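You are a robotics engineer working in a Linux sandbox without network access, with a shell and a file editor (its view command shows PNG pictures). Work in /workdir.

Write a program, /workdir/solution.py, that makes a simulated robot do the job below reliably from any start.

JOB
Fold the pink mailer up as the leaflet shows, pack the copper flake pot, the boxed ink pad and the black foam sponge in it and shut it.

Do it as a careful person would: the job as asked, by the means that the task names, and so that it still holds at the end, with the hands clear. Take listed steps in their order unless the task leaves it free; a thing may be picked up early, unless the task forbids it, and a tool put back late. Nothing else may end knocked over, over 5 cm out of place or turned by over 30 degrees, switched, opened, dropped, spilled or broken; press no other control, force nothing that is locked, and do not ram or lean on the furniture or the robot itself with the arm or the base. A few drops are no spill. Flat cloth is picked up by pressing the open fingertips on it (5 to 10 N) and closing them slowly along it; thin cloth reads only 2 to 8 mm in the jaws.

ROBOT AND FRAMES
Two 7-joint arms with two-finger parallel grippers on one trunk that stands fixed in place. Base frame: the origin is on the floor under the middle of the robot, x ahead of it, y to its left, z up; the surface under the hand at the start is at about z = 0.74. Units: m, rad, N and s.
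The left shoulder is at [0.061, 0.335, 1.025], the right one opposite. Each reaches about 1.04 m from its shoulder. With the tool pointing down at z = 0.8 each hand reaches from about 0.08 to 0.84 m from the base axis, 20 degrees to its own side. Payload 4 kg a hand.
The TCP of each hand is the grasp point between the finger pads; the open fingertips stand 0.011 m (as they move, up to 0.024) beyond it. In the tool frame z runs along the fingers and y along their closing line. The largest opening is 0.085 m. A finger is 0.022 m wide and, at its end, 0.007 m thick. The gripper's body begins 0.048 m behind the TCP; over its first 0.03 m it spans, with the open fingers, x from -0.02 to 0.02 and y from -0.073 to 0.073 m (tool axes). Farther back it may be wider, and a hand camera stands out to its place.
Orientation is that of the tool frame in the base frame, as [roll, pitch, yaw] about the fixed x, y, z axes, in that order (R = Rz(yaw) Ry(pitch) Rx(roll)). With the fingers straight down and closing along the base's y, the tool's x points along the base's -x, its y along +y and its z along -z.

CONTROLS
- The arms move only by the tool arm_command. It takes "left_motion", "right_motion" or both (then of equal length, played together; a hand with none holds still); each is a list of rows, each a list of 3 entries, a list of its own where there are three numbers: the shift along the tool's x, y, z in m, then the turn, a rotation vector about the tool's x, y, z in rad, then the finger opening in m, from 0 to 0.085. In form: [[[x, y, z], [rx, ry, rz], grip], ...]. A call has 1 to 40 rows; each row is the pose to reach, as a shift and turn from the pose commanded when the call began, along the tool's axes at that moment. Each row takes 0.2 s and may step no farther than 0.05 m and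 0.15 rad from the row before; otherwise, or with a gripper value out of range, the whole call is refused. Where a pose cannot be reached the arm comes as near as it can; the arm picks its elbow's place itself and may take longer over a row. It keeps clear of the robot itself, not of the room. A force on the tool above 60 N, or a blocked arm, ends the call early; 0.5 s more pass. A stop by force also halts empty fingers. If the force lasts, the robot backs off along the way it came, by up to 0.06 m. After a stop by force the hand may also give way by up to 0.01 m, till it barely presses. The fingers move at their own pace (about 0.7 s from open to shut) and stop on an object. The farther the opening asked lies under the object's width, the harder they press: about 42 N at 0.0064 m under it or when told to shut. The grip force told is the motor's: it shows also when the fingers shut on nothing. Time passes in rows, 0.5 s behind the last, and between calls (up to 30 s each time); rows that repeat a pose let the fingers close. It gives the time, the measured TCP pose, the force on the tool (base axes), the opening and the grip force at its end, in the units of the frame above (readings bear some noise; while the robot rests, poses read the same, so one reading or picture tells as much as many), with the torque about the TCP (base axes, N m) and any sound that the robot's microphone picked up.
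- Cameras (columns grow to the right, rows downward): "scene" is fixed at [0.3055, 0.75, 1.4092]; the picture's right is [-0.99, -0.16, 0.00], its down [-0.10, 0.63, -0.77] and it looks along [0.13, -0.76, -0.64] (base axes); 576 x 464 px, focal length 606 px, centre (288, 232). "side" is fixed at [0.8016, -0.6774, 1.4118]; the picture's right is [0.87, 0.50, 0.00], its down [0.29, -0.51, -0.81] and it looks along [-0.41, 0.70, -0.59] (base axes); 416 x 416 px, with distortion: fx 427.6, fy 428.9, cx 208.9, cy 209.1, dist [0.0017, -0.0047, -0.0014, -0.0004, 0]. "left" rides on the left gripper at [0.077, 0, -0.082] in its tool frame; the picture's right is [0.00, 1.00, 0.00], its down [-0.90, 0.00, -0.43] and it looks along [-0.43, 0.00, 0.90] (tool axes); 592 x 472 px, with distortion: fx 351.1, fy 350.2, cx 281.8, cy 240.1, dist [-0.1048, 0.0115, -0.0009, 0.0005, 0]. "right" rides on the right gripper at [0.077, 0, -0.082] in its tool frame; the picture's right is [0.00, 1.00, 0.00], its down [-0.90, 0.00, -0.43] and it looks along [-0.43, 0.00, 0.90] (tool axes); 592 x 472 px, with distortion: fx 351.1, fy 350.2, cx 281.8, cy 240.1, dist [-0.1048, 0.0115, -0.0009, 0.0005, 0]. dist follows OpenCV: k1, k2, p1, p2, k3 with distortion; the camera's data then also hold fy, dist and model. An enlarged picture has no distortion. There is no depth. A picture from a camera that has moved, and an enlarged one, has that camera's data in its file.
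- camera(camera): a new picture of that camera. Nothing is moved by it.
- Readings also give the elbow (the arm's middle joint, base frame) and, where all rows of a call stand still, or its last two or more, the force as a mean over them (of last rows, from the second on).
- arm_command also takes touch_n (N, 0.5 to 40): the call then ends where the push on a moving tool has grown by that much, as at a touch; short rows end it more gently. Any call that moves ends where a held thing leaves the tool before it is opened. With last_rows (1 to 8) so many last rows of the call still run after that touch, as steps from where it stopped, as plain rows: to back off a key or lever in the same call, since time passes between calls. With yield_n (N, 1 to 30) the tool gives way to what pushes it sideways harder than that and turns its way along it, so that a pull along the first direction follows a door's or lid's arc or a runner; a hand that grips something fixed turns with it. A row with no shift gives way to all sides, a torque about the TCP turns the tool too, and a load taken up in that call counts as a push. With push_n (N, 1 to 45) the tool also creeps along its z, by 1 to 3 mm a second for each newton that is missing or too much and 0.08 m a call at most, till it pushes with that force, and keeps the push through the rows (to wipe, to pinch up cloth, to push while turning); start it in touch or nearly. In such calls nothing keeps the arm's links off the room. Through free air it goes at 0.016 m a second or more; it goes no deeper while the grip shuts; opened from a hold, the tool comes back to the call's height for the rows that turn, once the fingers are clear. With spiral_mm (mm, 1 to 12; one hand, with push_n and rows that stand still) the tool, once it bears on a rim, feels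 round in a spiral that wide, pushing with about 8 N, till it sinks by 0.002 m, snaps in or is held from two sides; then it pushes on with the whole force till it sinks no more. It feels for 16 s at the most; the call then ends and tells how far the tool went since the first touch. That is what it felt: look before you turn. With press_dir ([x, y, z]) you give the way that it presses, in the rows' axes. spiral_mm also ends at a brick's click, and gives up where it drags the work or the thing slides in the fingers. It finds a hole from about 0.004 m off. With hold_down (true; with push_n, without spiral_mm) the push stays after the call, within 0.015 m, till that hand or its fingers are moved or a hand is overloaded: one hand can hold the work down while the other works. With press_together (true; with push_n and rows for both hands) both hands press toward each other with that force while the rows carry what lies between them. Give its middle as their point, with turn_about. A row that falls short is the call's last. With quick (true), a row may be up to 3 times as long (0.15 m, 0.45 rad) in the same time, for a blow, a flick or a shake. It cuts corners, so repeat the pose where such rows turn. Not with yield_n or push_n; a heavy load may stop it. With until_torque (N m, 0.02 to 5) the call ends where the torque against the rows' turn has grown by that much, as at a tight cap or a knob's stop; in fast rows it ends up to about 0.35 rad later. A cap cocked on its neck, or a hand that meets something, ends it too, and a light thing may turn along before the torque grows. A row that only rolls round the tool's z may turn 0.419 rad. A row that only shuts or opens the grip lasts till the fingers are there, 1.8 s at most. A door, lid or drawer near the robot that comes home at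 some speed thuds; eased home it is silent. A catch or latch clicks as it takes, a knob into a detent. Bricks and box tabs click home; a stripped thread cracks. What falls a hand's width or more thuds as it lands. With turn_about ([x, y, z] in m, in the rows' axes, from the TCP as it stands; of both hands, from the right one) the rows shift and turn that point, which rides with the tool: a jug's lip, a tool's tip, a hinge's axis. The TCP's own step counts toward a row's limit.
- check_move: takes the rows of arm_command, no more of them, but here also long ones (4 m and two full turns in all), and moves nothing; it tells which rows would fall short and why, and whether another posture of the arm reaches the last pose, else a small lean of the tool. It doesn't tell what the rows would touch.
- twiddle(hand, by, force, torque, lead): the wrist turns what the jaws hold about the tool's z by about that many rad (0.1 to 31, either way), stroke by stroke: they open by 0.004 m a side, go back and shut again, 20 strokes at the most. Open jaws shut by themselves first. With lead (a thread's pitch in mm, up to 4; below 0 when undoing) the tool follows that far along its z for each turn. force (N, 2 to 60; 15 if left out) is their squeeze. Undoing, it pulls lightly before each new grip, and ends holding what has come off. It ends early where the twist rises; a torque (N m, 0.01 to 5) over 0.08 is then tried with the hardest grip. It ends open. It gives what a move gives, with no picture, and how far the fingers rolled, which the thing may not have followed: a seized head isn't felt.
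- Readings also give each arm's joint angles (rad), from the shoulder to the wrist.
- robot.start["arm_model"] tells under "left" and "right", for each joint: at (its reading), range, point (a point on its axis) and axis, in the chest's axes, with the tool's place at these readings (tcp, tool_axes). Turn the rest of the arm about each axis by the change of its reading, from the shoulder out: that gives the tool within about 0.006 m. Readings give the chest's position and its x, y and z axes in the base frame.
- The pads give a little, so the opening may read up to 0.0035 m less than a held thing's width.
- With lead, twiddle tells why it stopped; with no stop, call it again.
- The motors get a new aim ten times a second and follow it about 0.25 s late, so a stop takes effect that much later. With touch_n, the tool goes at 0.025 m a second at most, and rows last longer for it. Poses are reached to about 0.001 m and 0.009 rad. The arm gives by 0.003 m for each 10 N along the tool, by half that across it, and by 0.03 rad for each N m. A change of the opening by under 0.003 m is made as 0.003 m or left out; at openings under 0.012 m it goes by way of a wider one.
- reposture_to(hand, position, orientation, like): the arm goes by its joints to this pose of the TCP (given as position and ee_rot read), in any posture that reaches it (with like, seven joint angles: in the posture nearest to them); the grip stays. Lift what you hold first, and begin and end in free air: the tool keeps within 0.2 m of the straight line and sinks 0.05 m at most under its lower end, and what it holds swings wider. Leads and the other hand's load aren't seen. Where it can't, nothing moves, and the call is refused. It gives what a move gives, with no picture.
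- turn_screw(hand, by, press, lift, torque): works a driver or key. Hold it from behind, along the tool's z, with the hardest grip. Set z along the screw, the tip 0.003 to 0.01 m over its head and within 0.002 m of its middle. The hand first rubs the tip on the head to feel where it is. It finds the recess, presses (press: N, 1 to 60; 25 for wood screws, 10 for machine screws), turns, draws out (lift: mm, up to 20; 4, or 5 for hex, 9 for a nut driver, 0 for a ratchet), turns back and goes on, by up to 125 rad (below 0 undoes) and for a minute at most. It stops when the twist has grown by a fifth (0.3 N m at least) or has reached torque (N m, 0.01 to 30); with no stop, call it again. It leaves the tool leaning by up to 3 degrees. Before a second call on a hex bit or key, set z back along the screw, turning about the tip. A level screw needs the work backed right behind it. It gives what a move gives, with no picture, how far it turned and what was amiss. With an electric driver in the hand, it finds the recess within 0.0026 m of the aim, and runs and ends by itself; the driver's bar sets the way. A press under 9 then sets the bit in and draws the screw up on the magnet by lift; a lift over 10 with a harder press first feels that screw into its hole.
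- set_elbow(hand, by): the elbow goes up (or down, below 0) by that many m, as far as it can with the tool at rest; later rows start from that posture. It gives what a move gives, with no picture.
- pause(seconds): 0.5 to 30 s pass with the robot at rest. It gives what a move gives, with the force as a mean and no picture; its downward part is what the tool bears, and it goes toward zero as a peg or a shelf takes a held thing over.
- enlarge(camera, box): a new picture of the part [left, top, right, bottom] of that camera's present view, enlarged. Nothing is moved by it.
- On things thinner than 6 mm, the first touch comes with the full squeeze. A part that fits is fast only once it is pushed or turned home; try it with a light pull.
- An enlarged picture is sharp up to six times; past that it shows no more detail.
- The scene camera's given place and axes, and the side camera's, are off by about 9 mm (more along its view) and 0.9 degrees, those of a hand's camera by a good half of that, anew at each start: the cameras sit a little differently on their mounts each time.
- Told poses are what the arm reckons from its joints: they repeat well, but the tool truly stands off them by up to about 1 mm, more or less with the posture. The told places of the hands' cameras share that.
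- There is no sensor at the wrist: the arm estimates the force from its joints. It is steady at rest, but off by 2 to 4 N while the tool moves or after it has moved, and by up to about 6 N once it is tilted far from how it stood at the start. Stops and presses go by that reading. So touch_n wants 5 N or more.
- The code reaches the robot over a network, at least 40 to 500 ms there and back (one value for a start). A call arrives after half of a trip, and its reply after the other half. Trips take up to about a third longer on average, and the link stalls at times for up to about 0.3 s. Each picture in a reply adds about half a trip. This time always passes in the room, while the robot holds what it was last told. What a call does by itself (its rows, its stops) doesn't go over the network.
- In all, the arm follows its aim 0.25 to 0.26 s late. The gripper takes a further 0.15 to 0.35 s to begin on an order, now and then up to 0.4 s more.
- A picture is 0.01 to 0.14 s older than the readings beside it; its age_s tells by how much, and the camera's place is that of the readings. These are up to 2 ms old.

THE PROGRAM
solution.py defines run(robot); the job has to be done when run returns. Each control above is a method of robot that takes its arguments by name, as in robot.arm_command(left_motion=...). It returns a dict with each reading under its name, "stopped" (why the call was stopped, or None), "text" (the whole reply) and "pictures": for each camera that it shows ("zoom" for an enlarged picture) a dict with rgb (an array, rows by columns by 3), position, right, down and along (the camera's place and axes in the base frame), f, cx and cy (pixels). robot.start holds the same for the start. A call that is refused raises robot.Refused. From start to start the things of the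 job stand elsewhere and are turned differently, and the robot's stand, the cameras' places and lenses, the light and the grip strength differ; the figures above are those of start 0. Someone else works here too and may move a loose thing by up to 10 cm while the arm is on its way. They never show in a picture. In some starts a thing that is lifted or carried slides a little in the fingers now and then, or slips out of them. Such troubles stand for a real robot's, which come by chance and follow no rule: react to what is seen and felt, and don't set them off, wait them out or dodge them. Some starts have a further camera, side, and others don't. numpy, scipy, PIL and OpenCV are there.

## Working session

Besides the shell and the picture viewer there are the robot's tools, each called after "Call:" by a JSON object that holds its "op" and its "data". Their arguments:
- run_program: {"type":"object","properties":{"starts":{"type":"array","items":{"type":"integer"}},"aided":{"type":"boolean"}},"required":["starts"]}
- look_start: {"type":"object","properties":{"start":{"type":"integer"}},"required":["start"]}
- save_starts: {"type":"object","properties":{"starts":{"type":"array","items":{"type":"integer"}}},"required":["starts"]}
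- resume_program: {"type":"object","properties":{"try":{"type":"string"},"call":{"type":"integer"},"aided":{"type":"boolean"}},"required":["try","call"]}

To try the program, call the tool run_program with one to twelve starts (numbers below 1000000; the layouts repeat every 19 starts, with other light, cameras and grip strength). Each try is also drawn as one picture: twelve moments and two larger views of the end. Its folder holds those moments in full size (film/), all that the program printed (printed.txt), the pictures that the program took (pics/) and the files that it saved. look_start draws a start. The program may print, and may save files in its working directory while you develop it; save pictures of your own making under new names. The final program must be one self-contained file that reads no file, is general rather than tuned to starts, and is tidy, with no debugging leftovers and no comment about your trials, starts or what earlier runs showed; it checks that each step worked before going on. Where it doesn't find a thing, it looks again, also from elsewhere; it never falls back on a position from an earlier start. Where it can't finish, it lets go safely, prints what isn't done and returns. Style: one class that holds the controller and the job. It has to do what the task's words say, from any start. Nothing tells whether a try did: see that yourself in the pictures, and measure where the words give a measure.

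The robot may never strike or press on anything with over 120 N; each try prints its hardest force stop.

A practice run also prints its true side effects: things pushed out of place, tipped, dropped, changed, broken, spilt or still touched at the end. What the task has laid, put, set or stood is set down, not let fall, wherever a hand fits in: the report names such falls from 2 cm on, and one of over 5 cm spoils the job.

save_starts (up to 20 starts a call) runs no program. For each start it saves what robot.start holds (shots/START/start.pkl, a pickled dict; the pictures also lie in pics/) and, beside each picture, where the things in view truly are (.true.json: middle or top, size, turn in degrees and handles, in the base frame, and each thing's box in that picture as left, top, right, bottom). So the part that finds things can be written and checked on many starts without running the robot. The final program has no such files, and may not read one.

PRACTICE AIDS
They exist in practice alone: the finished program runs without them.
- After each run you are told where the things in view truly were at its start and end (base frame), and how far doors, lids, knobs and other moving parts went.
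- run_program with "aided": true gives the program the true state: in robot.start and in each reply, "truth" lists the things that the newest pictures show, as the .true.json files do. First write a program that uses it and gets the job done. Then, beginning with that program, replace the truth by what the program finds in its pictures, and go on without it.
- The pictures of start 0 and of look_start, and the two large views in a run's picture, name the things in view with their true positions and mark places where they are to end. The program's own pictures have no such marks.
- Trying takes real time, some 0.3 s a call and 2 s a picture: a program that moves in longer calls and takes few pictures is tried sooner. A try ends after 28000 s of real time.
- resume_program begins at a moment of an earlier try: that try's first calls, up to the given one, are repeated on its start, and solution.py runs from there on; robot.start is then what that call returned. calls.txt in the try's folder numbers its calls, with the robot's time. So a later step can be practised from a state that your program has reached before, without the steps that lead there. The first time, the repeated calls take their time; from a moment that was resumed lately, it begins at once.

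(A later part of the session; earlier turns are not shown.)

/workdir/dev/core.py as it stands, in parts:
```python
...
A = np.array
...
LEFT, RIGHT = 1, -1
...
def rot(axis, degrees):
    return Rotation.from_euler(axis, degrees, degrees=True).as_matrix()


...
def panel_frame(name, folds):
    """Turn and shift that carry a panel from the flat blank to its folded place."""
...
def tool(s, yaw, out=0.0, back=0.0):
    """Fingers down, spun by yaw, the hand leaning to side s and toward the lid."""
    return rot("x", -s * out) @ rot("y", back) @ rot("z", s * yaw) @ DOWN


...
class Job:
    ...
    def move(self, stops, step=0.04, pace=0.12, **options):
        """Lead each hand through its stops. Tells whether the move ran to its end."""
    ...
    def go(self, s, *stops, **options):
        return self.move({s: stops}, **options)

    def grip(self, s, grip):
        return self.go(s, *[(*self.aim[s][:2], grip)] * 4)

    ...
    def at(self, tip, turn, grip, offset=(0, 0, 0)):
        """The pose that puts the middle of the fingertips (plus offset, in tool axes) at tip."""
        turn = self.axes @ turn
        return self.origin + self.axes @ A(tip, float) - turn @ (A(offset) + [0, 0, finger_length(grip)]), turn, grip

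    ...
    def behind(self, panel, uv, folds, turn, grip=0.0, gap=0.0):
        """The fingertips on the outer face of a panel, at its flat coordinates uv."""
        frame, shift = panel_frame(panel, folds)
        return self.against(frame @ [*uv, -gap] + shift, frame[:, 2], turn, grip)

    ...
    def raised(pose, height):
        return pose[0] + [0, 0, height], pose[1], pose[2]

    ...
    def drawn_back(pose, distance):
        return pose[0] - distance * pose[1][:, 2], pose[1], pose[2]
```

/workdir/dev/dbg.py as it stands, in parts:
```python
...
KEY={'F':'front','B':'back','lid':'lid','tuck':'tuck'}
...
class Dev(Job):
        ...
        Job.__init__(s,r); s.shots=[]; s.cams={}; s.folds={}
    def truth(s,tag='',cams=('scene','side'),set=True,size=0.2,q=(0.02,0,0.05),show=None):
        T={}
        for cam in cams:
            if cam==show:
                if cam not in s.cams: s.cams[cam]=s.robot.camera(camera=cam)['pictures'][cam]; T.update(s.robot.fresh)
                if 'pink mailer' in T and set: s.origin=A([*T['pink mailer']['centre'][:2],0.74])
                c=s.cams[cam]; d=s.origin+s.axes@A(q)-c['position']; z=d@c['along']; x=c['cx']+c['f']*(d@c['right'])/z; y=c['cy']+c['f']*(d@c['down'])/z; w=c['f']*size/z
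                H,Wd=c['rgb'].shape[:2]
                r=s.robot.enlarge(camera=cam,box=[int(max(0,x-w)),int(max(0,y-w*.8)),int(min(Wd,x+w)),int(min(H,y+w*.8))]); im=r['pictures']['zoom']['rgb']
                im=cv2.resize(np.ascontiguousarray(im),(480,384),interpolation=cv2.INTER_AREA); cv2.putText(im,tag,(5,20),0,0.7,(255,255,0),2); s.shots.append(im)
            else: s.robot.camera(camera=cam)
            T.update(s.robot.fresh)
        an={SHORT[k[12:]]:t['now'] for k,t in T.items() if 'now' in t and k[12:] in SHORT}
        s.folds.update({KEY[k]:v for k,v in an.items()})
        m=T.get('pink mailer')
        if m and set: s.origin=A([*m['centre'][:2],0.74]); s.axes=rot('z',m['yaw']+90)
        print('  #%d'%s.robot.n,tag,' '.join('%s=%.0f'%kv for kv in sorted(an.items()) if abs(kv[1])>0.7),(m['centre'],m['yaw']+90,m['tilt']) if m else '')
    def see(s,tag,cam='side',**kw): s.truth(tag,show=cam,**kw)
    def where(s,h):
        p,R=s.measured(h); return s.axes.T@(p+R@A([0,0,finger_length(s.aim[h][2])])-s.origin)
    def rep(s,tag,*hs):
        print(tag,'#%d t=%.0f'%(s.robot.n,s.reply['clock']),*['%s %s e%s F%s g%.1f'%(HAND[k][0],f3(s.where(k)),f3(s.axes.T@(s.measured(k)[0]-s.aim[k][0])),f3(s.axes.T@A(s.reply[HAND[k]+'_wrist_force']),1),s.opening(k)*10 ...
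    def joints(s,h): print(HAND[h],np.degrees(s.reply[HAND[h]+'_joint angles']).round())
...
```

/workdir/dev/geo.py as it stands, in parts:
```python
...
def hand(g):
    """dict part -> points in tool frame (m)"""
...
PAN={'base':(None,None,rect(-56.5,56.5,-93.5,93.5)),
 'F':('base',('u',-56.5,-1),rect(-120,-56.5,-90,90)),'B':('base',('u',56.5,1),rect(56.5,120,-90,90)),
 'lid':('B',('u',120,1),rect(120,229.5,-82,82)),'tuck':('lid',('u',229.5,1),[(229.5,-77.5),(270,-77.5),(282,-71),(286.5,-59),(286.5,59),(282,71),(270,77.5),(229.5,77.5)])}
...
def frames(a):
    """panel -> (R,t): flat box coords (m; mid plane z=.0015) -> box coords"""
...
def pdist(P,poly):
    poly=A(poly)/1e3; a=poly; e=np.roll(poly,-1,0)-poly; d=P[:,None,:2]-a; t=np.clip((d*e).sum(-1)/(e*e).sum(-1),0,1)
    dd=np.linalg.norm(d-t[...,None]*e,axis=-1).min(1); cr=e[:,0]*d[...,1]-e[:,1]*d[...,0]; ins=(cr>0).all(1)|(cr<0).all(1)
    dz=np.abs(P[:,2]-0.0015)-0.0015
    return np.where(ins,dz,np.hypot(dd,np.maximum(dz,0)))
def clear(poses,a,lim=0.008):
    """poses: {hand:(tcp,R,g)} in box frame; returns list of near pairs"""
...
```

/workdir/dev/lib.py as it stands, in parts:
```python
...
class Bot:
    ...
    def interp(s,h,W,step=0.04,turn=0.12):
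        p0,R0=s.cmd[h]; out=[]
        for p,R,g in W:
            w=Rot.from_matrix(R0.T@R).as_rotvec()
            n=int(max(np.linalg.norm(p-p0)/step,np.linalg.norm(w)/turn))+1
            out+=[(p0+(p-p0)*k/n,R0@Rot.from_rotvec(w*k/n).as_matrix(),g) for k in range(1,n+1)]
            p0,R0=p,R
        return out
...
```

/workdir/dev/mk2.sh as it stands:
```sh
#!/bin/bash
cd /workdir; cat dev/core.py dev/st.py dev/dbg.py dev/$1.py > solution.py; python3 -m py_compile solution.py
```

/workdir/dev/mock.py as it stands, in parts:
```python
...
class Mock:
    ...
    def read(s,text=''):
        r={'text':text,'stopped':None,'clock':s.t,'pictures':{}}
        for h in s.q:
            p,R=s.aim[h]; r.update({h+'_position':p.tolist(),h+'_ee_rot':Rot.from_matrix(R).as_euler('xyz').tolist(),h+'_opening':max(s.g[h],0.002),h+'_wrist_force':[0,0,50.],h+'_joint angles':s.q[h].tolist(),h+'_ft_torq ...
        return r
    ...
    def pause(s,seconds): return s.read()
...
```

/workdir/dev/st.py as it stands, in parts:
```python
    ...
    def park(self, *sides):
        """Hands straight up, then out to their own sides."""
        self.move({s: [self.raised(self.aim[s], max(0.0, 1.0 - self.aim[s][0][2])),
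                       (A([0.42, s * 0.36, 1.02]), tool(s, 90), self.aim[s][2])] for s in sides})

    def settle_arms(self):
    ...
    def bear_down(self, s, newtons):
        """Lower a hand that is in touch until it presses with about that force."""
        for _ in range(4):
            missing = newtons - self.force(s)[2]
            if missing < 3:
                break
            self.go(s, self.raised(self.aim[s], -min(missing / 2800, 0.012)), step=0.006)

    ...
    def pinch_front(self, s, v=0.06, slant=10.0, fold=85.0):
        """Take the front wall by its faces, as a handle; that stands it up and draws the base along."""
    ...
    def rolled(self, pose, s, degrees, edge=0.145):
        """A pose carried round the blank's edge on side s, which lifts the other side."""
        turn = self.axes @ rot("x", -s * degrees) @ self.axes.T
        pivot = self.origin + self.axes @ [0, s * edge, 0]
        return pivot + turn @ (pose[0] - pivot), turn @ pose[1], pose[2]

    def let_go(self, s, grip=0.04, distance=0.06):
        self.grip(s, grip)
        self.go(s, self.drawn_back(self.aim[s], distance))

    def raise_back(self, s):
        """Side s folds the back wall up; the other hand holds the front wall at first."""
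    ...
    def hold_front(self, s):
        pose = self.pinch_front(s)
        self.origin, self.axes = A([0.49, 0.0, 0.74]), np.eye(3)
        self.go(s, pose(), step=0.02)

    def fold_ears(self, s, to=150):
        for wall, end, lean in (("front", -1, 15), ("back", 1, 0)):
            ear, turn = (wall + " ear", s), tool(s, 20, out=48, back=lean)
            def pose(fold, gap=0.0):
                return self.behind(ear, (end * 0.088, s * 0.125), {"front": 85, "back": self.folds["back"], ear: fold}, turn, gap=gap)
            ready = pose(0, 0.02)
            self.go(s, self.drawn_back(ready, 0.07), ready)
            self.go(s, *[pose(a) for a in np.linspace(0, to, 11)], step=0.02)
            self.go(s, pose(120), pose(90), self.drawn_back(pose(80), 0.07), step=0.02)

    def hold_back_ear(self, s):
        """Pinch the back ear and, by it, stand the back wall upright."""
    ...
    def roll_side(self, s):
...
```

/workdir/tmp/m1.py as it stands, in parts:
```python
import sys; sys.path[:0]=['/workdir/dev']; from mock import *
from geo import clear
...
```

Call:
{"op": "run_program", "data": {"starts": [8], "aided": true}}

```text
start 8: the program ran to its end; ended at 190 s after 84 calls; force stops 2, the hardest at 76 N; side effects: order box front is still touched; picture: runs/033_start8/film.png
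truly, at the start (base frame, m): pink mailer middle [0.376, 0.015, 0.741], turned -89.0 degrees; copper flake pot middle [0.301, 0.36, 0.756], turned 168.0 degrees; pink mailer inside top [0.38, 0.015, 0.743], turned -89.0 degrees; boxed ink pad middle [0.312, -0.302, 0.751], turned -135.0 degrees; black foam sponge middle [0.442, -0.252, 0.749]; pink mailer right inner wall middle [0.381, -0.179, 0.741], turned to 0.0 degrees (shut 90.0, open 0.0); pink mailer right back ear middle [0.466, -0.098, 0.741], turned to 0.0 degrees (shut 90.0, open 0.0); pink mailer right wall top middle [0.38, -0.145, 0.741], turned to 0.0 degrees (shut 90.0, open 0.0); pink mailer right lid wing middle [0.554, -0.086, 0.741], turned to 0.0 degrees (shut 90.0, open 0.0); pink mailer right outer wall middle [0.379, -0.11, 0.741], turned to -0.0 degrees (shut 90.0, open 0.0); pink mailer left back ear middle [0.46, 0.132, 0.741], turned to 0.0 degrees (shut 90.0, open 0.0); pink mailer left wall top middle [0.372, 0.175, 0.741], turned to 0.0 degrees (shut 90.0, open 0.0); pink mailer left outer wall middle [0.373, 0.14, 0.741], turned to -0.0 degrees (shut 90.0, open 0.0); pink mailer left inner wall middle [0.371, 0.209, 0.741], turned to 0.0 degrees (shut 90.0, open 0.0); pink mailer right front ear middle [0.292, -0.102, 0.741], turned to -0.0 degrees (shut 90.0, open 0.0); pink mailer left lid wing middle [0.548, 0.125, 0.741], turned to 0.0 degrees (shut 90.0, open 0.0)
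truly, at the end (base frame, m): pink mailer middle [0.489, 0.0, 0.742], turned -90.0 degrees; copper flake pot middle [0.301, 0.36, 0.756], turned 168.0 degrees; pink mailer inside top [0.493, 0.0, 0.743], turned -90.0 degrees; boxed ink pad middle [0.312, -0.302, 0.751], turned -135.0 degrees; black foam sponge middle [0.436, -0.255, 0.749]; pink mailer right front ear middle [0.419, -0.113, 0.771], turned to -24.9 degrees (shut 90.0, open 0.0); pink mailer front wall middle [0.43, 0.0, 0.773], turned to 85.4 degrees (shut 90.0, open 0.0); pink mailer left lid wing middle [0.663, 0.105, 0.742], turned to 0.3 degrees (shut 90.0, open 0.0); pink mailer left back ear middle [0.575, 0.115, 0.742], turned to 0.0 degrees (shut 90.0, open 0.0); pink mailer right outer wall middle [0.489, -0.125, 0.742], turned to 0.1 degrees (shut 90.0, open 0.0); pink mailer right wall top middle [0.489, -0.16, 0.742], turned to 0.0 degrees (shut 90.0, open 0.0); pink mailer right inner wall middle [0.488, -0.194, 0.742], turned to -0.0 degrees (shut 90.0, open 0.0); pink mailer left outer wall middle [0.489, 0.125, 0.742], turned to 0.1 degrees (shut 90.0, open 0.0); pink mailer left wall top middle [0.489, 0.16, 0.742], turned to 0.0 degrees (shut 90.0, open 0.0); pink mailer right back ear middle [0.575, -0.115, 0.742], turned to 0.2 degrees (shut 90.0, open 0.0); pink mailer lid middle [0.663, 0.0, 0.742], turned to 0.1 degrees (shut 90.0, open 0.0)
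truly, parts that move: pink mailer right inner wall turns from 90 (shut) to 0 (open) degrees: 0 at the start, 0 to 0 on the way, -0 at the end; pink mailer right back ear turns from 90 (shut) to 0 (open) degrees: 0 at the start, -0.3 to 0.2 on the way, 0.2 at the end; pink mailer right wall top turns from 90 (shut) to 0 (open) degrees: 0 at the start, 0 to 0 on the way, 0 at the end; pink mailer right lid wing turns from 90 (shut) to 0 (open) degrees: 0 at the start, 0 to 0.1 on the way, 0.1 at the end; pink mailer right outer wall turns from 90 (shut) to 0 (open) degrees: -0 at the start, -0 to 0.1 on the way, 0.1 at the end; pink mailer left back ear turns from 90 (shut) to 0 (open) degrees: 0 at the start, 0 to 0.3 on the way, 0 at the end; pink mailer left wall top turns from 90 (shut) to 0 (open) degrees: 0 at the start, 0 to 0 on the way, 0 at the end; pink mailer left outer wall turns from 90 (shut) to 0 (open) degrees: -0 at the start, -0 to 0.3 on the way, 0.1 at the end
  #2 start  ([0.376, 0.015, 0.741], 1.0, 0)
pre #13 t=32 l [27.4 -22.7 5.1] e[3.2 -2.7 20.5] F[-1.3 2.7 38.0] g86.4 r [-119.8 -36.8 0.5] e[-8.2 -1.7 1.9] F[-15.9 -0.0 7.6] g0.0
up #14 t=36 l [30.0 -22.7 4.9] e[5.8 -2.7 20.3] F[2.2 1.2 35.3] g86.4 r [-101.6 -37.6 39.6] e[-10.4 -2.4 1.7] F[-18.1 -2.4 8.3] g0.0
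  #16 up F=40 ([0.383, 0.013, 0.741], 2.0, 0)
  #19 lifted F=17 ([0.383, 0.013, 0.741], 2.0, 0)
F #20 t=46 l [22.8 -20.9 4.8] e[5.8 -2.7 20.2] F[2.4 1.3 35.3] g86.9 r [-14.9 -34.6 30.2] e[-4.7 0.3 8.1] F[-15.5 0.1 20.2] g0.0
  #23 F F=153 Lfe=-52 Rfe=-52 ([0.383, 0.013, 0.741], 2.0, 0)
   >> 26 stopped in row 3 (left hand): the held thing left the tool; the commanded pose is now the measured one
  #31 Fup Lfe=-23 Rfe=-23 ([0.383, 0.013, 0.742], 2.0, 0)
pinch #36 t=78 l [-57.8 52.9 59.2] e[-0.3 -0.4 -0.2] F[0.7 0.5 0.1] g0.0 r [99.4 -72.4 68.6] e[-0.5 -0.8 0.8] F[0.8 0.2 1.4] g0.0
top #45 t=100 r [23.3 -82.7 31.5] e[-0.9 -0.7 0.9] F[0.6 0.6 -0.1] g0.0
right [-53. 101. -65. 120. -14.  -5. 177.]
  #47 138 F=82 Rfe=-23 ([0.383, 0.013, 0.742], 2.0, 0)
  #57 walls Lfe=-23 Rfe=-23 ([0.383, 0.013, 0.742], 2.0, 0)
   >> 64 stopped in row 6 (right hand): the force on the tool passed its limit at 76 N (the readings are from after the stop); the commanded pose is now the measured one
  #72 R ears F=82 Lfe=-23 Rfe=-25 ([0.491, 0.0, 0.742], 0.0, 0)
   >> 79 stopped in row 6 (left hand): the force on the tool passed its limit at 74 N (the readings are from after the stop); the commanded pose is now the measured one
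  #83 ears F=85 Rfe=-25 ([0.489, 0.0, 0.742], 0.0, 0)
   >> 84 left hand out of reach, approached as far as the arm can: row 8 (row 8: joint 6 at its end (1 is at the shoulder); short by 0.006 m and 0.052 rad)
[  2.  87. -50.   9.  16. 116. 152.] [ 12.  39. -28. 113.  30.  24.  31.]
ABORT
```

```bash
cd /workdir; python3 - <<'EOF'
d=open('dev/dbg.py').read()
d=d.replace("        s.folds.update({KEY[k]:v for k,v in an.items()})\n        m=T.get('pink mailer')\n","""        m=T.get('pink mailer')
        for w in('left','right'):
            t=T.get('pink mailer %s lid wing'%w)
            if t and m and 'B' not in an and abs(an.get('lid',0))<3 and abs(t['now'])<5:
                q=rot('z',-m['yaw']-90)@(A(t['centre'])-m['centre']); an['B~']=np.degrees(np.arctan2(q[2],q[0]-0.0565))
        if fold: s.folds.update({KEY[k.strip('~')]:v for k,v in an.items()})
""").replace("show=None):","show=None,fold=False):")
open('dev/dbg.py','w').write(d)
EOF
sed -n '29,33p' runs/033_start8/calls.txt
cat > dev/x1.py <<'EOF'
def exp(b):
    b.folds={'front':82,'back':65}; b.truth('start'); s=RIGHT
    b.pinch_front(-s,0.04,0,88); b.raise_back(s); b.park(s); b.settle_arms(); b.truth('walls',fold=True); b.robot.pause(seconds=20); b.truth('20s',fold=True)
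    b.hold_front(LEFT); b.truth('held',set=False); b.fold_ears(RIGHT); b.park(RIGHT); b.let_go(LEFT); b.park(LEFT); b.truth('R ears',fold=True)
    b.hold_front(RIGHT); b.fold_ears(LEFT); b.park(LEFT); b.see('ears',set=False,fold=True)
    b.hold_back_ear(LEFT); b.let_go(RIGHT); b.park(RIGHT); b.truth('held',set=False)
    b.roll_side(RIGHT)
EOF
dev/mk2.sh x1
```

```text
29 61.5 s camera
30 62.0 s enlarge
31 62.6 s camera
32 66.3 s arm_command
33 68.6 s arm_command
```

Call:
{"op": "resume_program", "data": {"try": "033_start8", "call": 31, "aided": true}}

```text
start 8: the program ran to its end; ended at 271 s after 96 calls; force stops 0; side effects: order box right dust is still touched; order box left dust is still touched; order box left back ear is still touched; picture: runs/034_start8/film.png
truly, at the start (base frame, m): pink mailer middle [0.376, 0.015, 0.741], turned -89.0 degrees; copper flake pot middle [0.301, 0.36, 0.756], turned 168.0 degrees; pink mailer inside top [0.38, 0.015, 0.743], turned -89.0 degrees; boxed ink pad middle [0.312, -0.302, 0.751], turned -135.0 degrees; black foam sponge middle [0.442, -0.252, 0.749]; pink mailer right inner wall middle [0.381, -0.179, 0.741], turned to 0.0 degrees (shut 90.0, open 0.0); pink mailer right back ear middle [0.466, -0.098, 0.741], turned to 0.0 degrees (shut 90.0, open 0.0); pink mailer right wall top middle [0.38, -0.145, 0.741], turned to 0.0 degrees (shut 90.0, open 0.0); pink mailer right lid wing middle [0.554, -0.086, 0.741], turned to 0.0 degrees (shut 90.0, open 0.0); pink mailer right outer wall middle [0.379, -0.11, 0.741], turned to -0.0 degrees (shut 90.0, open 0.0); pink mailer left back ear middle [0.46, 0.132, 0.741], turned to 0.0 degrees (shut 90.0, open 0.0); pink mailer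 left wall top middle [0.372, 0.175, 0.741], turned to 0.0 degrees (shut 90.0, open 0.0); pink mailer left outer wall middle [0.373, 0.14, 0.741], turned to -0.0 degrees (shut 90.0, open 0.0); pink mailer left inner wall middle [0.371, 0.209, 0.741], turned to 0.0 degrees (shut 90.0, open 0.0); pink mailer right front ear middle [0.292, -0.102, 0.741], turned to -0.0 degrees (shut 90.0, open 0.0); pink mailer left lid wing middle [0.548, 0.125, 0.741], turned to 0.0 degrees (shut 90.0, open 0.0)
truly, at the end (base frame, m): pink mailer middle [0.502, 0.006, 0.742], turned -88.0 degrees; copper flake pot middle [0.301, 0.36, 0.756], turned 168.0 degrees; pink mailer inside top [0.506, 0.007, 0.743], turned -88.0 degrees; boxed ink pad middle [0.312, -0.302, 0.751], turned -135.0 degrees; black foam sponge middle [0.441, -0.258, 0.749]; pink mailer left back ear middle [0.529, 0.098, 0.771], turned to 90.0 degrees (shut 90.0, open 0.0); pink mailer left outer wall middle [0.497, 0.131, 0.742], turned to 0.6 degrees (shut 90.0, open 0.0); pink mailer right back ear middle [0.539, -0.093, 0.771], turned to 63.7 degrees (shut 90.0, open 0.0); pink mailer right front ear middle [0.435, -0.109, 0.77], turned to -25.1 degrees (shut 90.0, open 0.0); pink mailer right outer wall middle [0.507, -0.118, 0.742], turned to 0.0 degrees (shut 90.0, open 0.0); pink mailer right lid wing middle [0.53, -0.084, 0.856], turned to 66.3 degrees (shut 90.0, open 0.0); pink mailer left wall top middle [0.496, 0.166, 0.742], turned to 0.8 degrees (shut 90.0, open 0.0); pink mailer right wall top middle [0.508, -0.153, 0.744], turned to 27.2 degrees (shut 90.0, open 0.0); pink mailer left front ear middle [0.427, 0.116, 0.77], turned to -25.2 degrees (shut 90.0, open 0.0); pink mailer left lid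 wing middle [0.54, 0.113, 0.859], turned to 7.4 degrees (shut 90.0, open 0.0); pink mailer right inner wall middle [0.509, -0.183, 0.759], turned to -0.5 degrees (shut 90.0, open 0.0)
truly, parts that move: pink mailer right inner wall turns from 90 (shut) to 0 (open) degrees: 0 at the start, -0.5 to 14.1 on the way, -0.5 at the end; pink mailer right back ear turns from 90 (shut) to 0 (open) degrees: 0 at the start, -0.6 to 129.6 on the way, 63.7 at the end; pink mailer right wall top turns from 90 (shut) to 0 (open) degrees: 0 at the start, 0 to 28.3 on the way, 27.2 at the end; pink mailer right lid wing turns from 90 (shut) to 0 (open) degrees: 0 at the start, 0 to 75.2 on the way, 66.3 at the end; pink mailer right outer wall turns from 90 (shut) to 0 (open) degrees: -0 at the start, -0 to 4.5 on the way, 0 at the end; pink mailer left back ear turns from 90 (shut) to 0 (open) degrees: 0 at the start, -1.3 to 135.7 on the way, 90 at the end; pink mailer left wall top turns from 90 (shut) to 0 (open) degrees: 0 at the start, 0 to 3.7 on the way, 0.8 at the end; pink mailer left outer wall turns from 90 (shut) to 0 (open) degrees: -0 at the start, -0 to 7.5 on the way, 0.6 at the end
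.2] g2.9 r [99.5 -72.4 68.2] e[-0.4 -0.7 0.4] F[1.6 -0.9 0.5] g2.9
top #16 t=102 r [24.8 -83.0 32.6] e[0.6 -1.0 2.1] F[0.0 0.9 3.9] g3.1
right [-53. 100. -65. 120. -14.  -5. 176.]
  #18 138 B=136 F=81 Lw=1 Rfe=-23 ([0.488, 0.0, 0.743], 1.0, 1)
  #28 walls B~=70 Lfe=-23 Li=1 Lt=1 Lw=1 Rfe=-23 ([0.491, 0.001, 0.741], 0.0, 0)
  #31 20s B~=70 Lfe=-23 Li=1 Lt=1 Lw=1 Rfe=-23 ([0.491, 0.001, 0.741], 0.0, 0)
  #36 held B=68 F=85 Lbe=-1 Lfe=-23 Li=1 Lt=1 Lw=1 Rfe=-23 ([0.491, 0.001, 0.742], 0.0, 0)
  #48 R ears B~=63 Lfe=-23 Li=1 Lt=1 Lw=1 Rbe=66 Rfe=-25 Rw=36 ([0.491, 0.0, 0.741], 0.0, 0)
  #61 ears B=60 F=85 Lbe=69 Lfe=-25 Rbe=66 Rfe=-25 Ro=1 Rw=36 ([0.49, 0.001, 0.743], 0.0, 1)
ear #63 t=223 l [33.6 90.0 39.2] e[-0.5 0.0 -0.3] F[-0.7 -1.0 -0.5] g2.9 r [-58.7 -59.9 30.2] e[0.2 0.1 0.3] F[-1.5 0.9 0.1] g2.9
  #65 ear B=51 F=85 Lbe=90 Lfe=-25 Lt=1 Lw=36 Rbe=66 Rfe=-25 ([0.491, 0.0, 0.742], 0.0, 0)
up #70 t=232 l [17.7 88.8 14.9] e[-0.3 -1.1 8.3] F[-7.1 1.6 14.1] g2.9 r [-58.1 -59.5 30.1] e[0.7 0.5 0.2] F[0.1 2.2 0.6] g3.1
left [  9.  47. -37. 107.  64.  38.  92.]
  #72 up B=90 F=84 Lbe=91 Lfe=-25 Li=1 Lt=1 Lw=26 Rbe=66 Rfe=-25 ([0.492, 0.0, 0.742], -1.0, 0)
  #77 held B=91 F=82 Lbe=91 Lfe=-25 Li=1 Lt=1 Lw=24 Rbe=66 lid=3 ([0.495, -0.001, 0.742], -1.0, 0)
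under #79 t=248 l [22.0 92.9 13.2] e[3.9 1.9 6.2] F[-1.1 1.2 13.4] g3.1 r [-5.9 -204.9 11.7] e[-0.4 -2.9 -0.1] F[-1.9 -5.3 2.8] g0.0
  #81 under B=92 F=82 Lbe=91 Lfe=-25 Li=1 Lo=5 Lt=1 Lw=22 Ri=5 Ro=1 Rt=5 ([0.497, 0.004, 0.75], -1.0, 5)
88 #84 t=255 l [21.4 90.2 12.7] e[3.4 0.2 6.1] F[-0.2 0.4 10.4] g3.1 r [-5.7 -85.1 72.3] e[-0.6 0.6 0.4] F[-0.1 1.0 0.5] g56.9
  #86 88 B=92 Lbe=92 Lfe=-25 Lo=1 Lt=1 Lw=22 Rbe=66 Rfe=-25 Rt=27 Rw=36 ([0.495, 0.002, 0.742], -1.0, 0)
right [-45.  84. -74. 109.  36.  29. 156.]
120 #87 t=261 l [21.4 90.1 12.5] e[3.4 0.2 5.9] F[-0.2 0.6 10.6] g3.1 r [-4.7 -76.7 45.2] e[0.3 -0.8 0.0] F[-0.3 -1.2 1.8] g40.8
  #89 120 B=92 Lbe=93 Lfe=-25 Lt=1 Lw=22 Rbe=64 Rfe=-25 Rt=27 Rw=46 ([0.494, 0.003, 0.742], -2.0, 0)
165 #90 t=265 l [22.3 93.9 11.9] e[4.2 3.8 5.3] F[1.4 3.9 9.9] g3.1 r [-2.1 -89.9 34.9] e[2.5 -5.0 4.2] F[-2.7 -10.4 8.4] g18.5
  #92 165 B=92 Lbe=90 Lfe=-25 Lt=1 Lw=14 Rbe=64 Rfe=-25 Rt=27 Rw=64 ([0.5, 0.004, 0.742], 1.0, 0)
180 #94 t=269 l [22.6 96.4 12.2] e[4.5 6.1 5.6] F[1.1 6.4 11.7] g3.1 r [-2.7 -95.6 32.9] e[1.9 -6.0 4.6] F[-2.0 -11.3 7.6] g0.0
  #96 180 Lbe=90 Lfe=-25 Lt=1 Lw=8 Rbe=64 Rfe=-25 Rt=27 Rw=66 ([0.502, 0.006, 0.742], 2.0, 0)
right [  3.  48. -40.  98.  39.  47. 117.]
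```

View /workdir/runs/034_start8/sheet0.jpg

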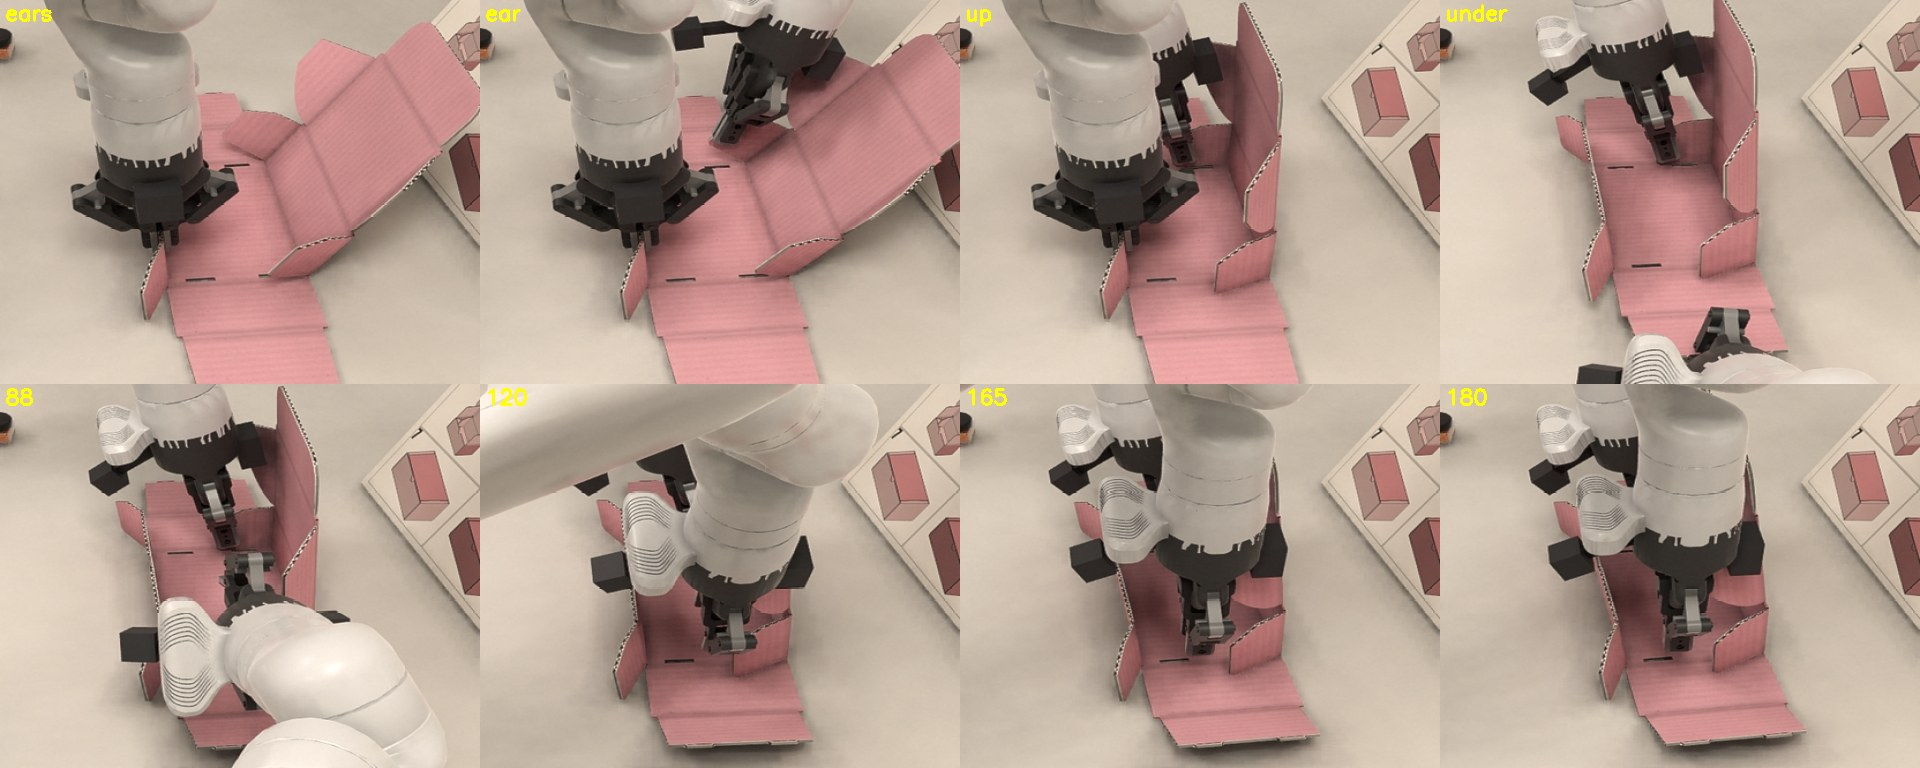

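```bash
cd /workdir; awk '{printf "%s:%s:%s ", $1,$2,substr($4,1,3)} END{print ""}' runs/034_start8/calls.txt | cut -d' ' -f55-130
```

```text
55:117.7:rep 56:118.7:arm 57:121.2:rep 58:121.7:cam 59:122.3:cam 60:143.4:pau 61:143.8:cam 62:144.4:cam 63:148.1:arm 64:150.4:arm 65:151.5:arm 66:151.9:cam 67:152.6:cam 68:158.0:arm 69:161.3:arm 70:163.4:arm 71:165.7:arm 72:168.8:arm 73:171.0:arm 74:176.3:arm 75:178.4:arm 76:179.7:arm 77:183.0:arm 78:183.4:cam 79:184.0:cam 80:187.4:arm 81:189.9:arm 82:191.0:arm 83:196.1:arm 84:199.4:arm 85:201.5:arm 86:203.7:arm 87:207.0:arm 88:209.1:arm 89:214.5:arm 90:214.9:cam 91:215.6:cam 92:216.1:enl 93:221.0:arm 94:223.4:arm 95:223.9:cam 96:224.5:enl 97:227.0:arm 98:228.3:arm 99:229.4:arm 100:230.5:arm 101:231.6:arm 102:232.1:cam 103:232.7:enl 104:234.9:arm 105:236.2:arm 106:239.5:arm 107:239.9:cam 108:240.4:cam 109:245.9:arm 110:247.5:arm 111:247.8:cam 112:248.4:enl 113:249.9:arm 114:252.1:arm 115:255.1:arm 116:255.4:cam 117:256.1:enl 118:260.7:arm 119:261.1:cam 120:261.7:enl 121:264.6:arm 122:265.0:cam 123:265.5:enl 124:267.3:arm 125:269.4:arm 126:269.8:cam 127:270.4:enl 
```

```bash
cd /workdir
cat > tmp/m2.py <<'EOF'
import sys; sys.path[:0]=['/workdir/dev']; from mock import *
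from geo import clear
j,m,sol=job(0.49,verbose=None); j.settle_arms(); j.folds['back']=70
n=len(m.log); j.fold_ears(-1); j.park(-1)
def show(L,a,keys):
  for k,h,p,R,g in L:
    c=[x for x in clear({h:(p-j.origin,R,g)},a,0.02).replace(' ','|').replace('|r:',' r:').replace('|l:',' l:').split() if any(w in x for w in keys)]
    if c: print(k,((p+R[:,2]*.024-j.origin)*1000).round(),*c)
show(m.log[n::2],{'F':85,'B':66},('Rw','lid'))
j.folds['back']=60; n=len(m.log); j.hold_back_ear(1); show([l for l in m.log[n:] if l[0]==m.log[n][0]],{'F':85,'B':60},('Lw','lid'))
EOF
python3 tmp/m2.py
```

```text
6 [  98. -125.   20.] r:link-Rw|7
7 [  79. -125.   27.] r:link-Rw|10
7 [  62. -127.   33.] r:link-Rw|18
7 [ 41. -65.  40.] r:body-Rw|12
10 [44. 90. 71.] l:body-lid|15 l:body-Lw|16
10 [34. 90. 39.] l:body-lid|8 l:body-Lw|8
```

```bash
cd /workdir; ls runs/034_start8/film runs/034_start8/pics | head -70 | tr '\n' ' '
```

```text
runs/034_start8/film: 00_0s.png 01_29s.png 02_52s.png 03_75s.png 04_96s.png 05_116s.png 06_144s.png 07_171s.png 08_196s.png 09_232s.png 10_255s.png 11_271s.png  runs/034_start8/pics: 040_side.json 040_side.png 041_scene.json 041_scene.png 042_side.json 042_side.png 063_scene.json 063_scene.png 064_side.json 064_side.png 075_scene.json 075_scene.png 076_side.json 076_side.png 079_scene.json 079_scene.png 080_side.json 080_side.png 085_scene.json 085_scene.png 086_side.json 086_side.png 100_scene.json 100_scene.png 101_side.json 101_side.png 114_scene.json 114_scene.png 115_side.json 115_side.png 116_zoom.json 116_zoom.png 119_scene.json 119_scene.png 120_zoom.json 120_zoom.png 126_scene.json 126_scene.png 127_zoom.json 127_zoom.png 131_scene.json 131_scene.png 132_side.json 132_side.png 135_scene.json 135_scene.png 136_zoom.json 136_zoom.png 140_scene.json 140_scene.png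 141_zoom.json 141_zoom.png 143_scene.json 143_scene.png 144_zoom.json 
```

```bash
cd /workdir; python3 -c "
from PIL import Image
P='runs/034_start8/'
ims=[Image.open(P+'pics/120_zoom.png'),Image.open(P+'pics/119_scene.png').crop((150,80,450,330)),Image.open(P+'film/07_171s.png')]
print([i.size for i in ims])
W=Image.new('RGB',(1800,560))
for k,i in enumerate(ims): i.thumbnail((600,560)) if i.size[0]>600 else None; i=i.resize((600,int(600*i.size[1]/i.size[0]))); W.paste(i,(600*k,0))
W.save('tmp/v.jpg',quality=88)"
```

```text
[(416, 416), (300, 250), (640, 400)]
```

View /workdir/tmp/v.jpg

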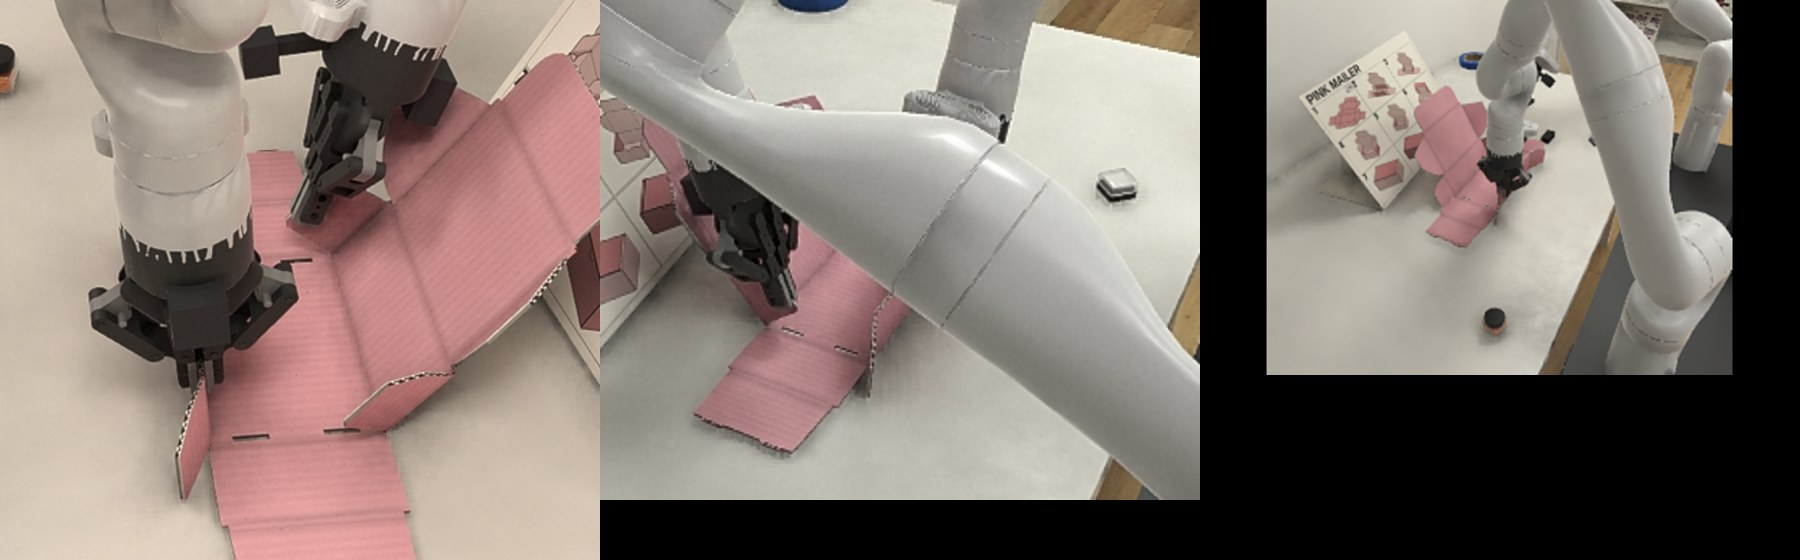

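```bash
cd /workdir; cat > tmp/m2.py <<'EOF'
import sys; sys.path[:0]=['/workdir/dev']; from mock import *
import geo
j,m,sol=job(0.49,verbose=None); j.origin=np.zeros(3)
def dist(p,a,names):
    F=geo.frames(a); P=np.vstack([v[::3] for v in geo.hand(0).values()])@p[1].T+p[0]; o=[]
    for n in names:
        Q=(P-F[n][1])@F[n][0]; Q=Q[np.abs(Q[:,2])<0.05]; o.append(geo.pdist(Q,geo.PAN[n][2]).min() if len(Q) else .05)
    return min(o)*1000, P[:,2].min()*1000
ear=('back ear',1)
for name,sch in (('20,48',lambda a:(20,48,0)),('20,60',lambda a:(20,60,0)),('90>20,55',lambda a:(90-a*.45,55,0)),('90>20,60>55,-10',lambda a:(90-a*.45,60-a/30,-a/15)),('60,58',lambda a:(60,58,-a/15)),('90,58',lambda a:(90,58,-a/10))):
  r=[]
  for a in (-20,0,30,60,90,120,155):
    y,o,bk=sch(max(a,0)); p=j.behind(ear,(.086,.126),{'back':64,ear:a},sol.tool(1,y,out=o,back=bk))
    r.append('%2.0f/%2.0f'%(min(dist(p,{'B':B},['Lw','lid'])[0] for B in(58,64,72)),dist(p,{'F':85,'Lfe':82},['Lfe','Li','Lo'])[0]))
  print('%-18s'%name,*r)
EOF
python3 tmp/m2.py
```

```text
20,48               5/25  9/20 15/24 17/30 23/33 18/34  7/36
20,60              22/14 26/15 30/19 25/26 24/31 19/30  8/26
90>20,55           23/24 31/20 33/19 20/27 10/31 10/32  7/34
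90>20,60>55,-10    32/23 36/20 36/19 27/27 20/30 21/25 14/27
60,58              26/22 29/22 31/20 26/27 21/30  8/20 -1/14
90,58              29/24 35/20 36/19 34/27 26/31 16/18  3/ 9
```

```bash
cd /workdir; python3 - <<'EOF'
s=open('dev/st.py').read()
s=s[:s.index('    def fold_ears')]
s+='''    def fold_ears(self, s):
        def front(fold):
            ear = ("front ear", s)
            return self.behind(ear, (-0.088, s * 0.125), {"front": 85, ear: fold}, tool(s, 20, out=48, back=15))

        def back(fold):
            ear, share = ("back ear", s), max(fold, 0) / 160
            turn = tool(s, 90 - 70 * share, out=60 - 5 * share, back=-10 * share)
            return self.behind(ear, (0.086, s * 0.126), {"back": self.folds["back"] - 7 * share, ear: fold}, turn)

        for pose, first, last in ((front, -55, 155), (back, -30, 160)):
            self.go(s, self.drawn_back(pose(first), 0.06), pose(first))
            self.go(s, *map(pose, np.linspace(first, last, 13)), step=0.02); self.truth('ear',set=False)
            self.go(s, pose(120), pose(90), self.drawn_back(pose(80), 0.07), step=0.02)

    def hold_back_ear(self, s):
        """Pinch the back ear and, by it, stand the back wall upright."""
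        def pose(fold, grip=0.0, gap=0.0):
            frame, shift = panel_frame("back", {"back": fold})
            turn = frame @ rot("y", 90) @ tool(s, 0, back=-15)
            return *self.at(frame @ [0.08, s * 0.09, 0.04] + shift - gap * turn[:, 2], turn, 0.0)[:2], grip
        start = self.folds["back"]
        self.go(s, self.raised(pose(start, 0.045, 0.08), 0.05), pose(start, 0.045, 0.08), pose(start, 0.045))
        self.grip(s, 0.0); self.rep('ear'); self.truth('ear',set=False)
        self.go(s, *[pose(a) for a in np.linspace(start, 91, 6)], step=0.01)
        self.bear_down(s, 15); self.rep('up'); self.joints(s); self.see('up',set=False)

    def side_finger(self, s, point, lean, grip=0.0):
        """The pose with the inner fingertip at point and the hand leaning outward."""
        return self.at(point, tool(s, 0 if grip else 10, out=lean), grip, (0, -s * (grip / 2 + 0.003), 0))

    @staticmethod
    def side_spot(s, outer, curl):
        """Where a fingertip bears on the inner wall as the side is rolled."""
        frame, shift = panel_frame(("inner", s), {("outer", s): outer, ("top", s): curl / 2, ("inner", s): curl / 2})
        return frame @ [-0.012, s * 0.2, -0.003] + shift

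    def crease_side(self, s):
        """Bend side s up, so that it stays half raised; the other hand tips the blank to let a finger under."""
        level = self.aim[-s]
        ready, under = (self.side_finger(s, [-0.012, s * v, 0.012], 52) for v in (0.245, 0.2))
        arc = [self.side_finger(s, self.side_spot(s, a, a / 3), 52) for a in (22, 36, 50, 64, 78, 92)]
        self.move({-s: [self.rolled(level, -s, 7)], s: [self.raised(ready, 0.08), ready]})
        self.go(s, under, step=0.02)
        self.move({-s: [level], s: arc[:1]}, step=0.015)
        self.go(s, *arc[1:], step=0.02); self.rep('crease'); self.truth('crease',set=False)
        self.go(s, *arc[-2:0:-1], self.drawn_back(arc[1], 0.04), step=0.025)

    def roll_side(self, s):
        def astride(curl):
            point, lean = self.side_spot(s, 90, curl), np.interp(curl, [50, 90, 135, 180], [58, 36, 14, 0])
            return self.side_finger(s, point, lean, (0.098 - s * point[1]) / np.cos(np.radians(lean)) - 0.006)

        ready = self.side_finger(s, self.side_spot(s, 30, 10), 52)
        self.go(s, self.raised(self.drawn_back(ready, 0.05), 0.1), self.drawn_back(ready, 0.05), ready)
        self.go(s, *[self.side_finger(s, self.side_spot(s, 45 + 43 * k, 15 + 35 * k), 52 + 6 * k, 0.012 + 0.045 * k) for k in np.linspace(0, 1, 10)]); self.rep('88'); self.see('88',set=False)
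        self.go(s, *map(astride, range(55, 121, 5))); self.rep('120'); self.see('120',set=False)
        self.go(s, *map(astride, range(125, 166, 5))); self.rep('165'); self.see('165',set=False)
        self.go(s, *map(astride, range(170, 181, 5))); self.grip(s, 0.0); self.rep('180'); self.see('180',set=False)
'''
open('dev/st.py','w').write(s)
EOF
cat > dev/x1.py <<'EOF'
def exp(b):
    b.folds={'front':82,'back':68}; b.truth('start')
    b.hold_front(LEFT); b.fold_ears(RIGHT); b.crease_side(RIGHT); b.park(RIGHT); b.let_go(LEFT); b.park(LEFT); b.truth('R ears',fold=True)
    b.hold_front(RIGHT); b.fold_ears(LEFT); b.crease_side(LEFT); b.park(LEFT); b.see('ears',set=False,fold=True)
    b.hold_back_ear(LEFT); b.let_go(RIGHT); b.park(RIGHT); b.truth('held',set=False)
    b.roll_side(RIGHT)
EOF
dev/mk2.sh x1; cat > tmp/m1.py <<'EOF'
import sys; sys.path[:0]=['/workdir/dev']; from mock import *
j,m,sol=job(0.49,verbose=False); j.settle_arms(); j.hold_front(1); j.fold_ears(-1); j.crease_side(-1); j.park(-1); j.let_go(1); j.park(1); j.hold_back_ear(1); j.roll_side(-1); print(m.bad)
EOF
python3 tmp/m1.py
```

```text
1 settle_arms l [-41  12 -44  96   8  76 175] near:J7 0 |J6|min 76 SHORT 0.004
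1
```

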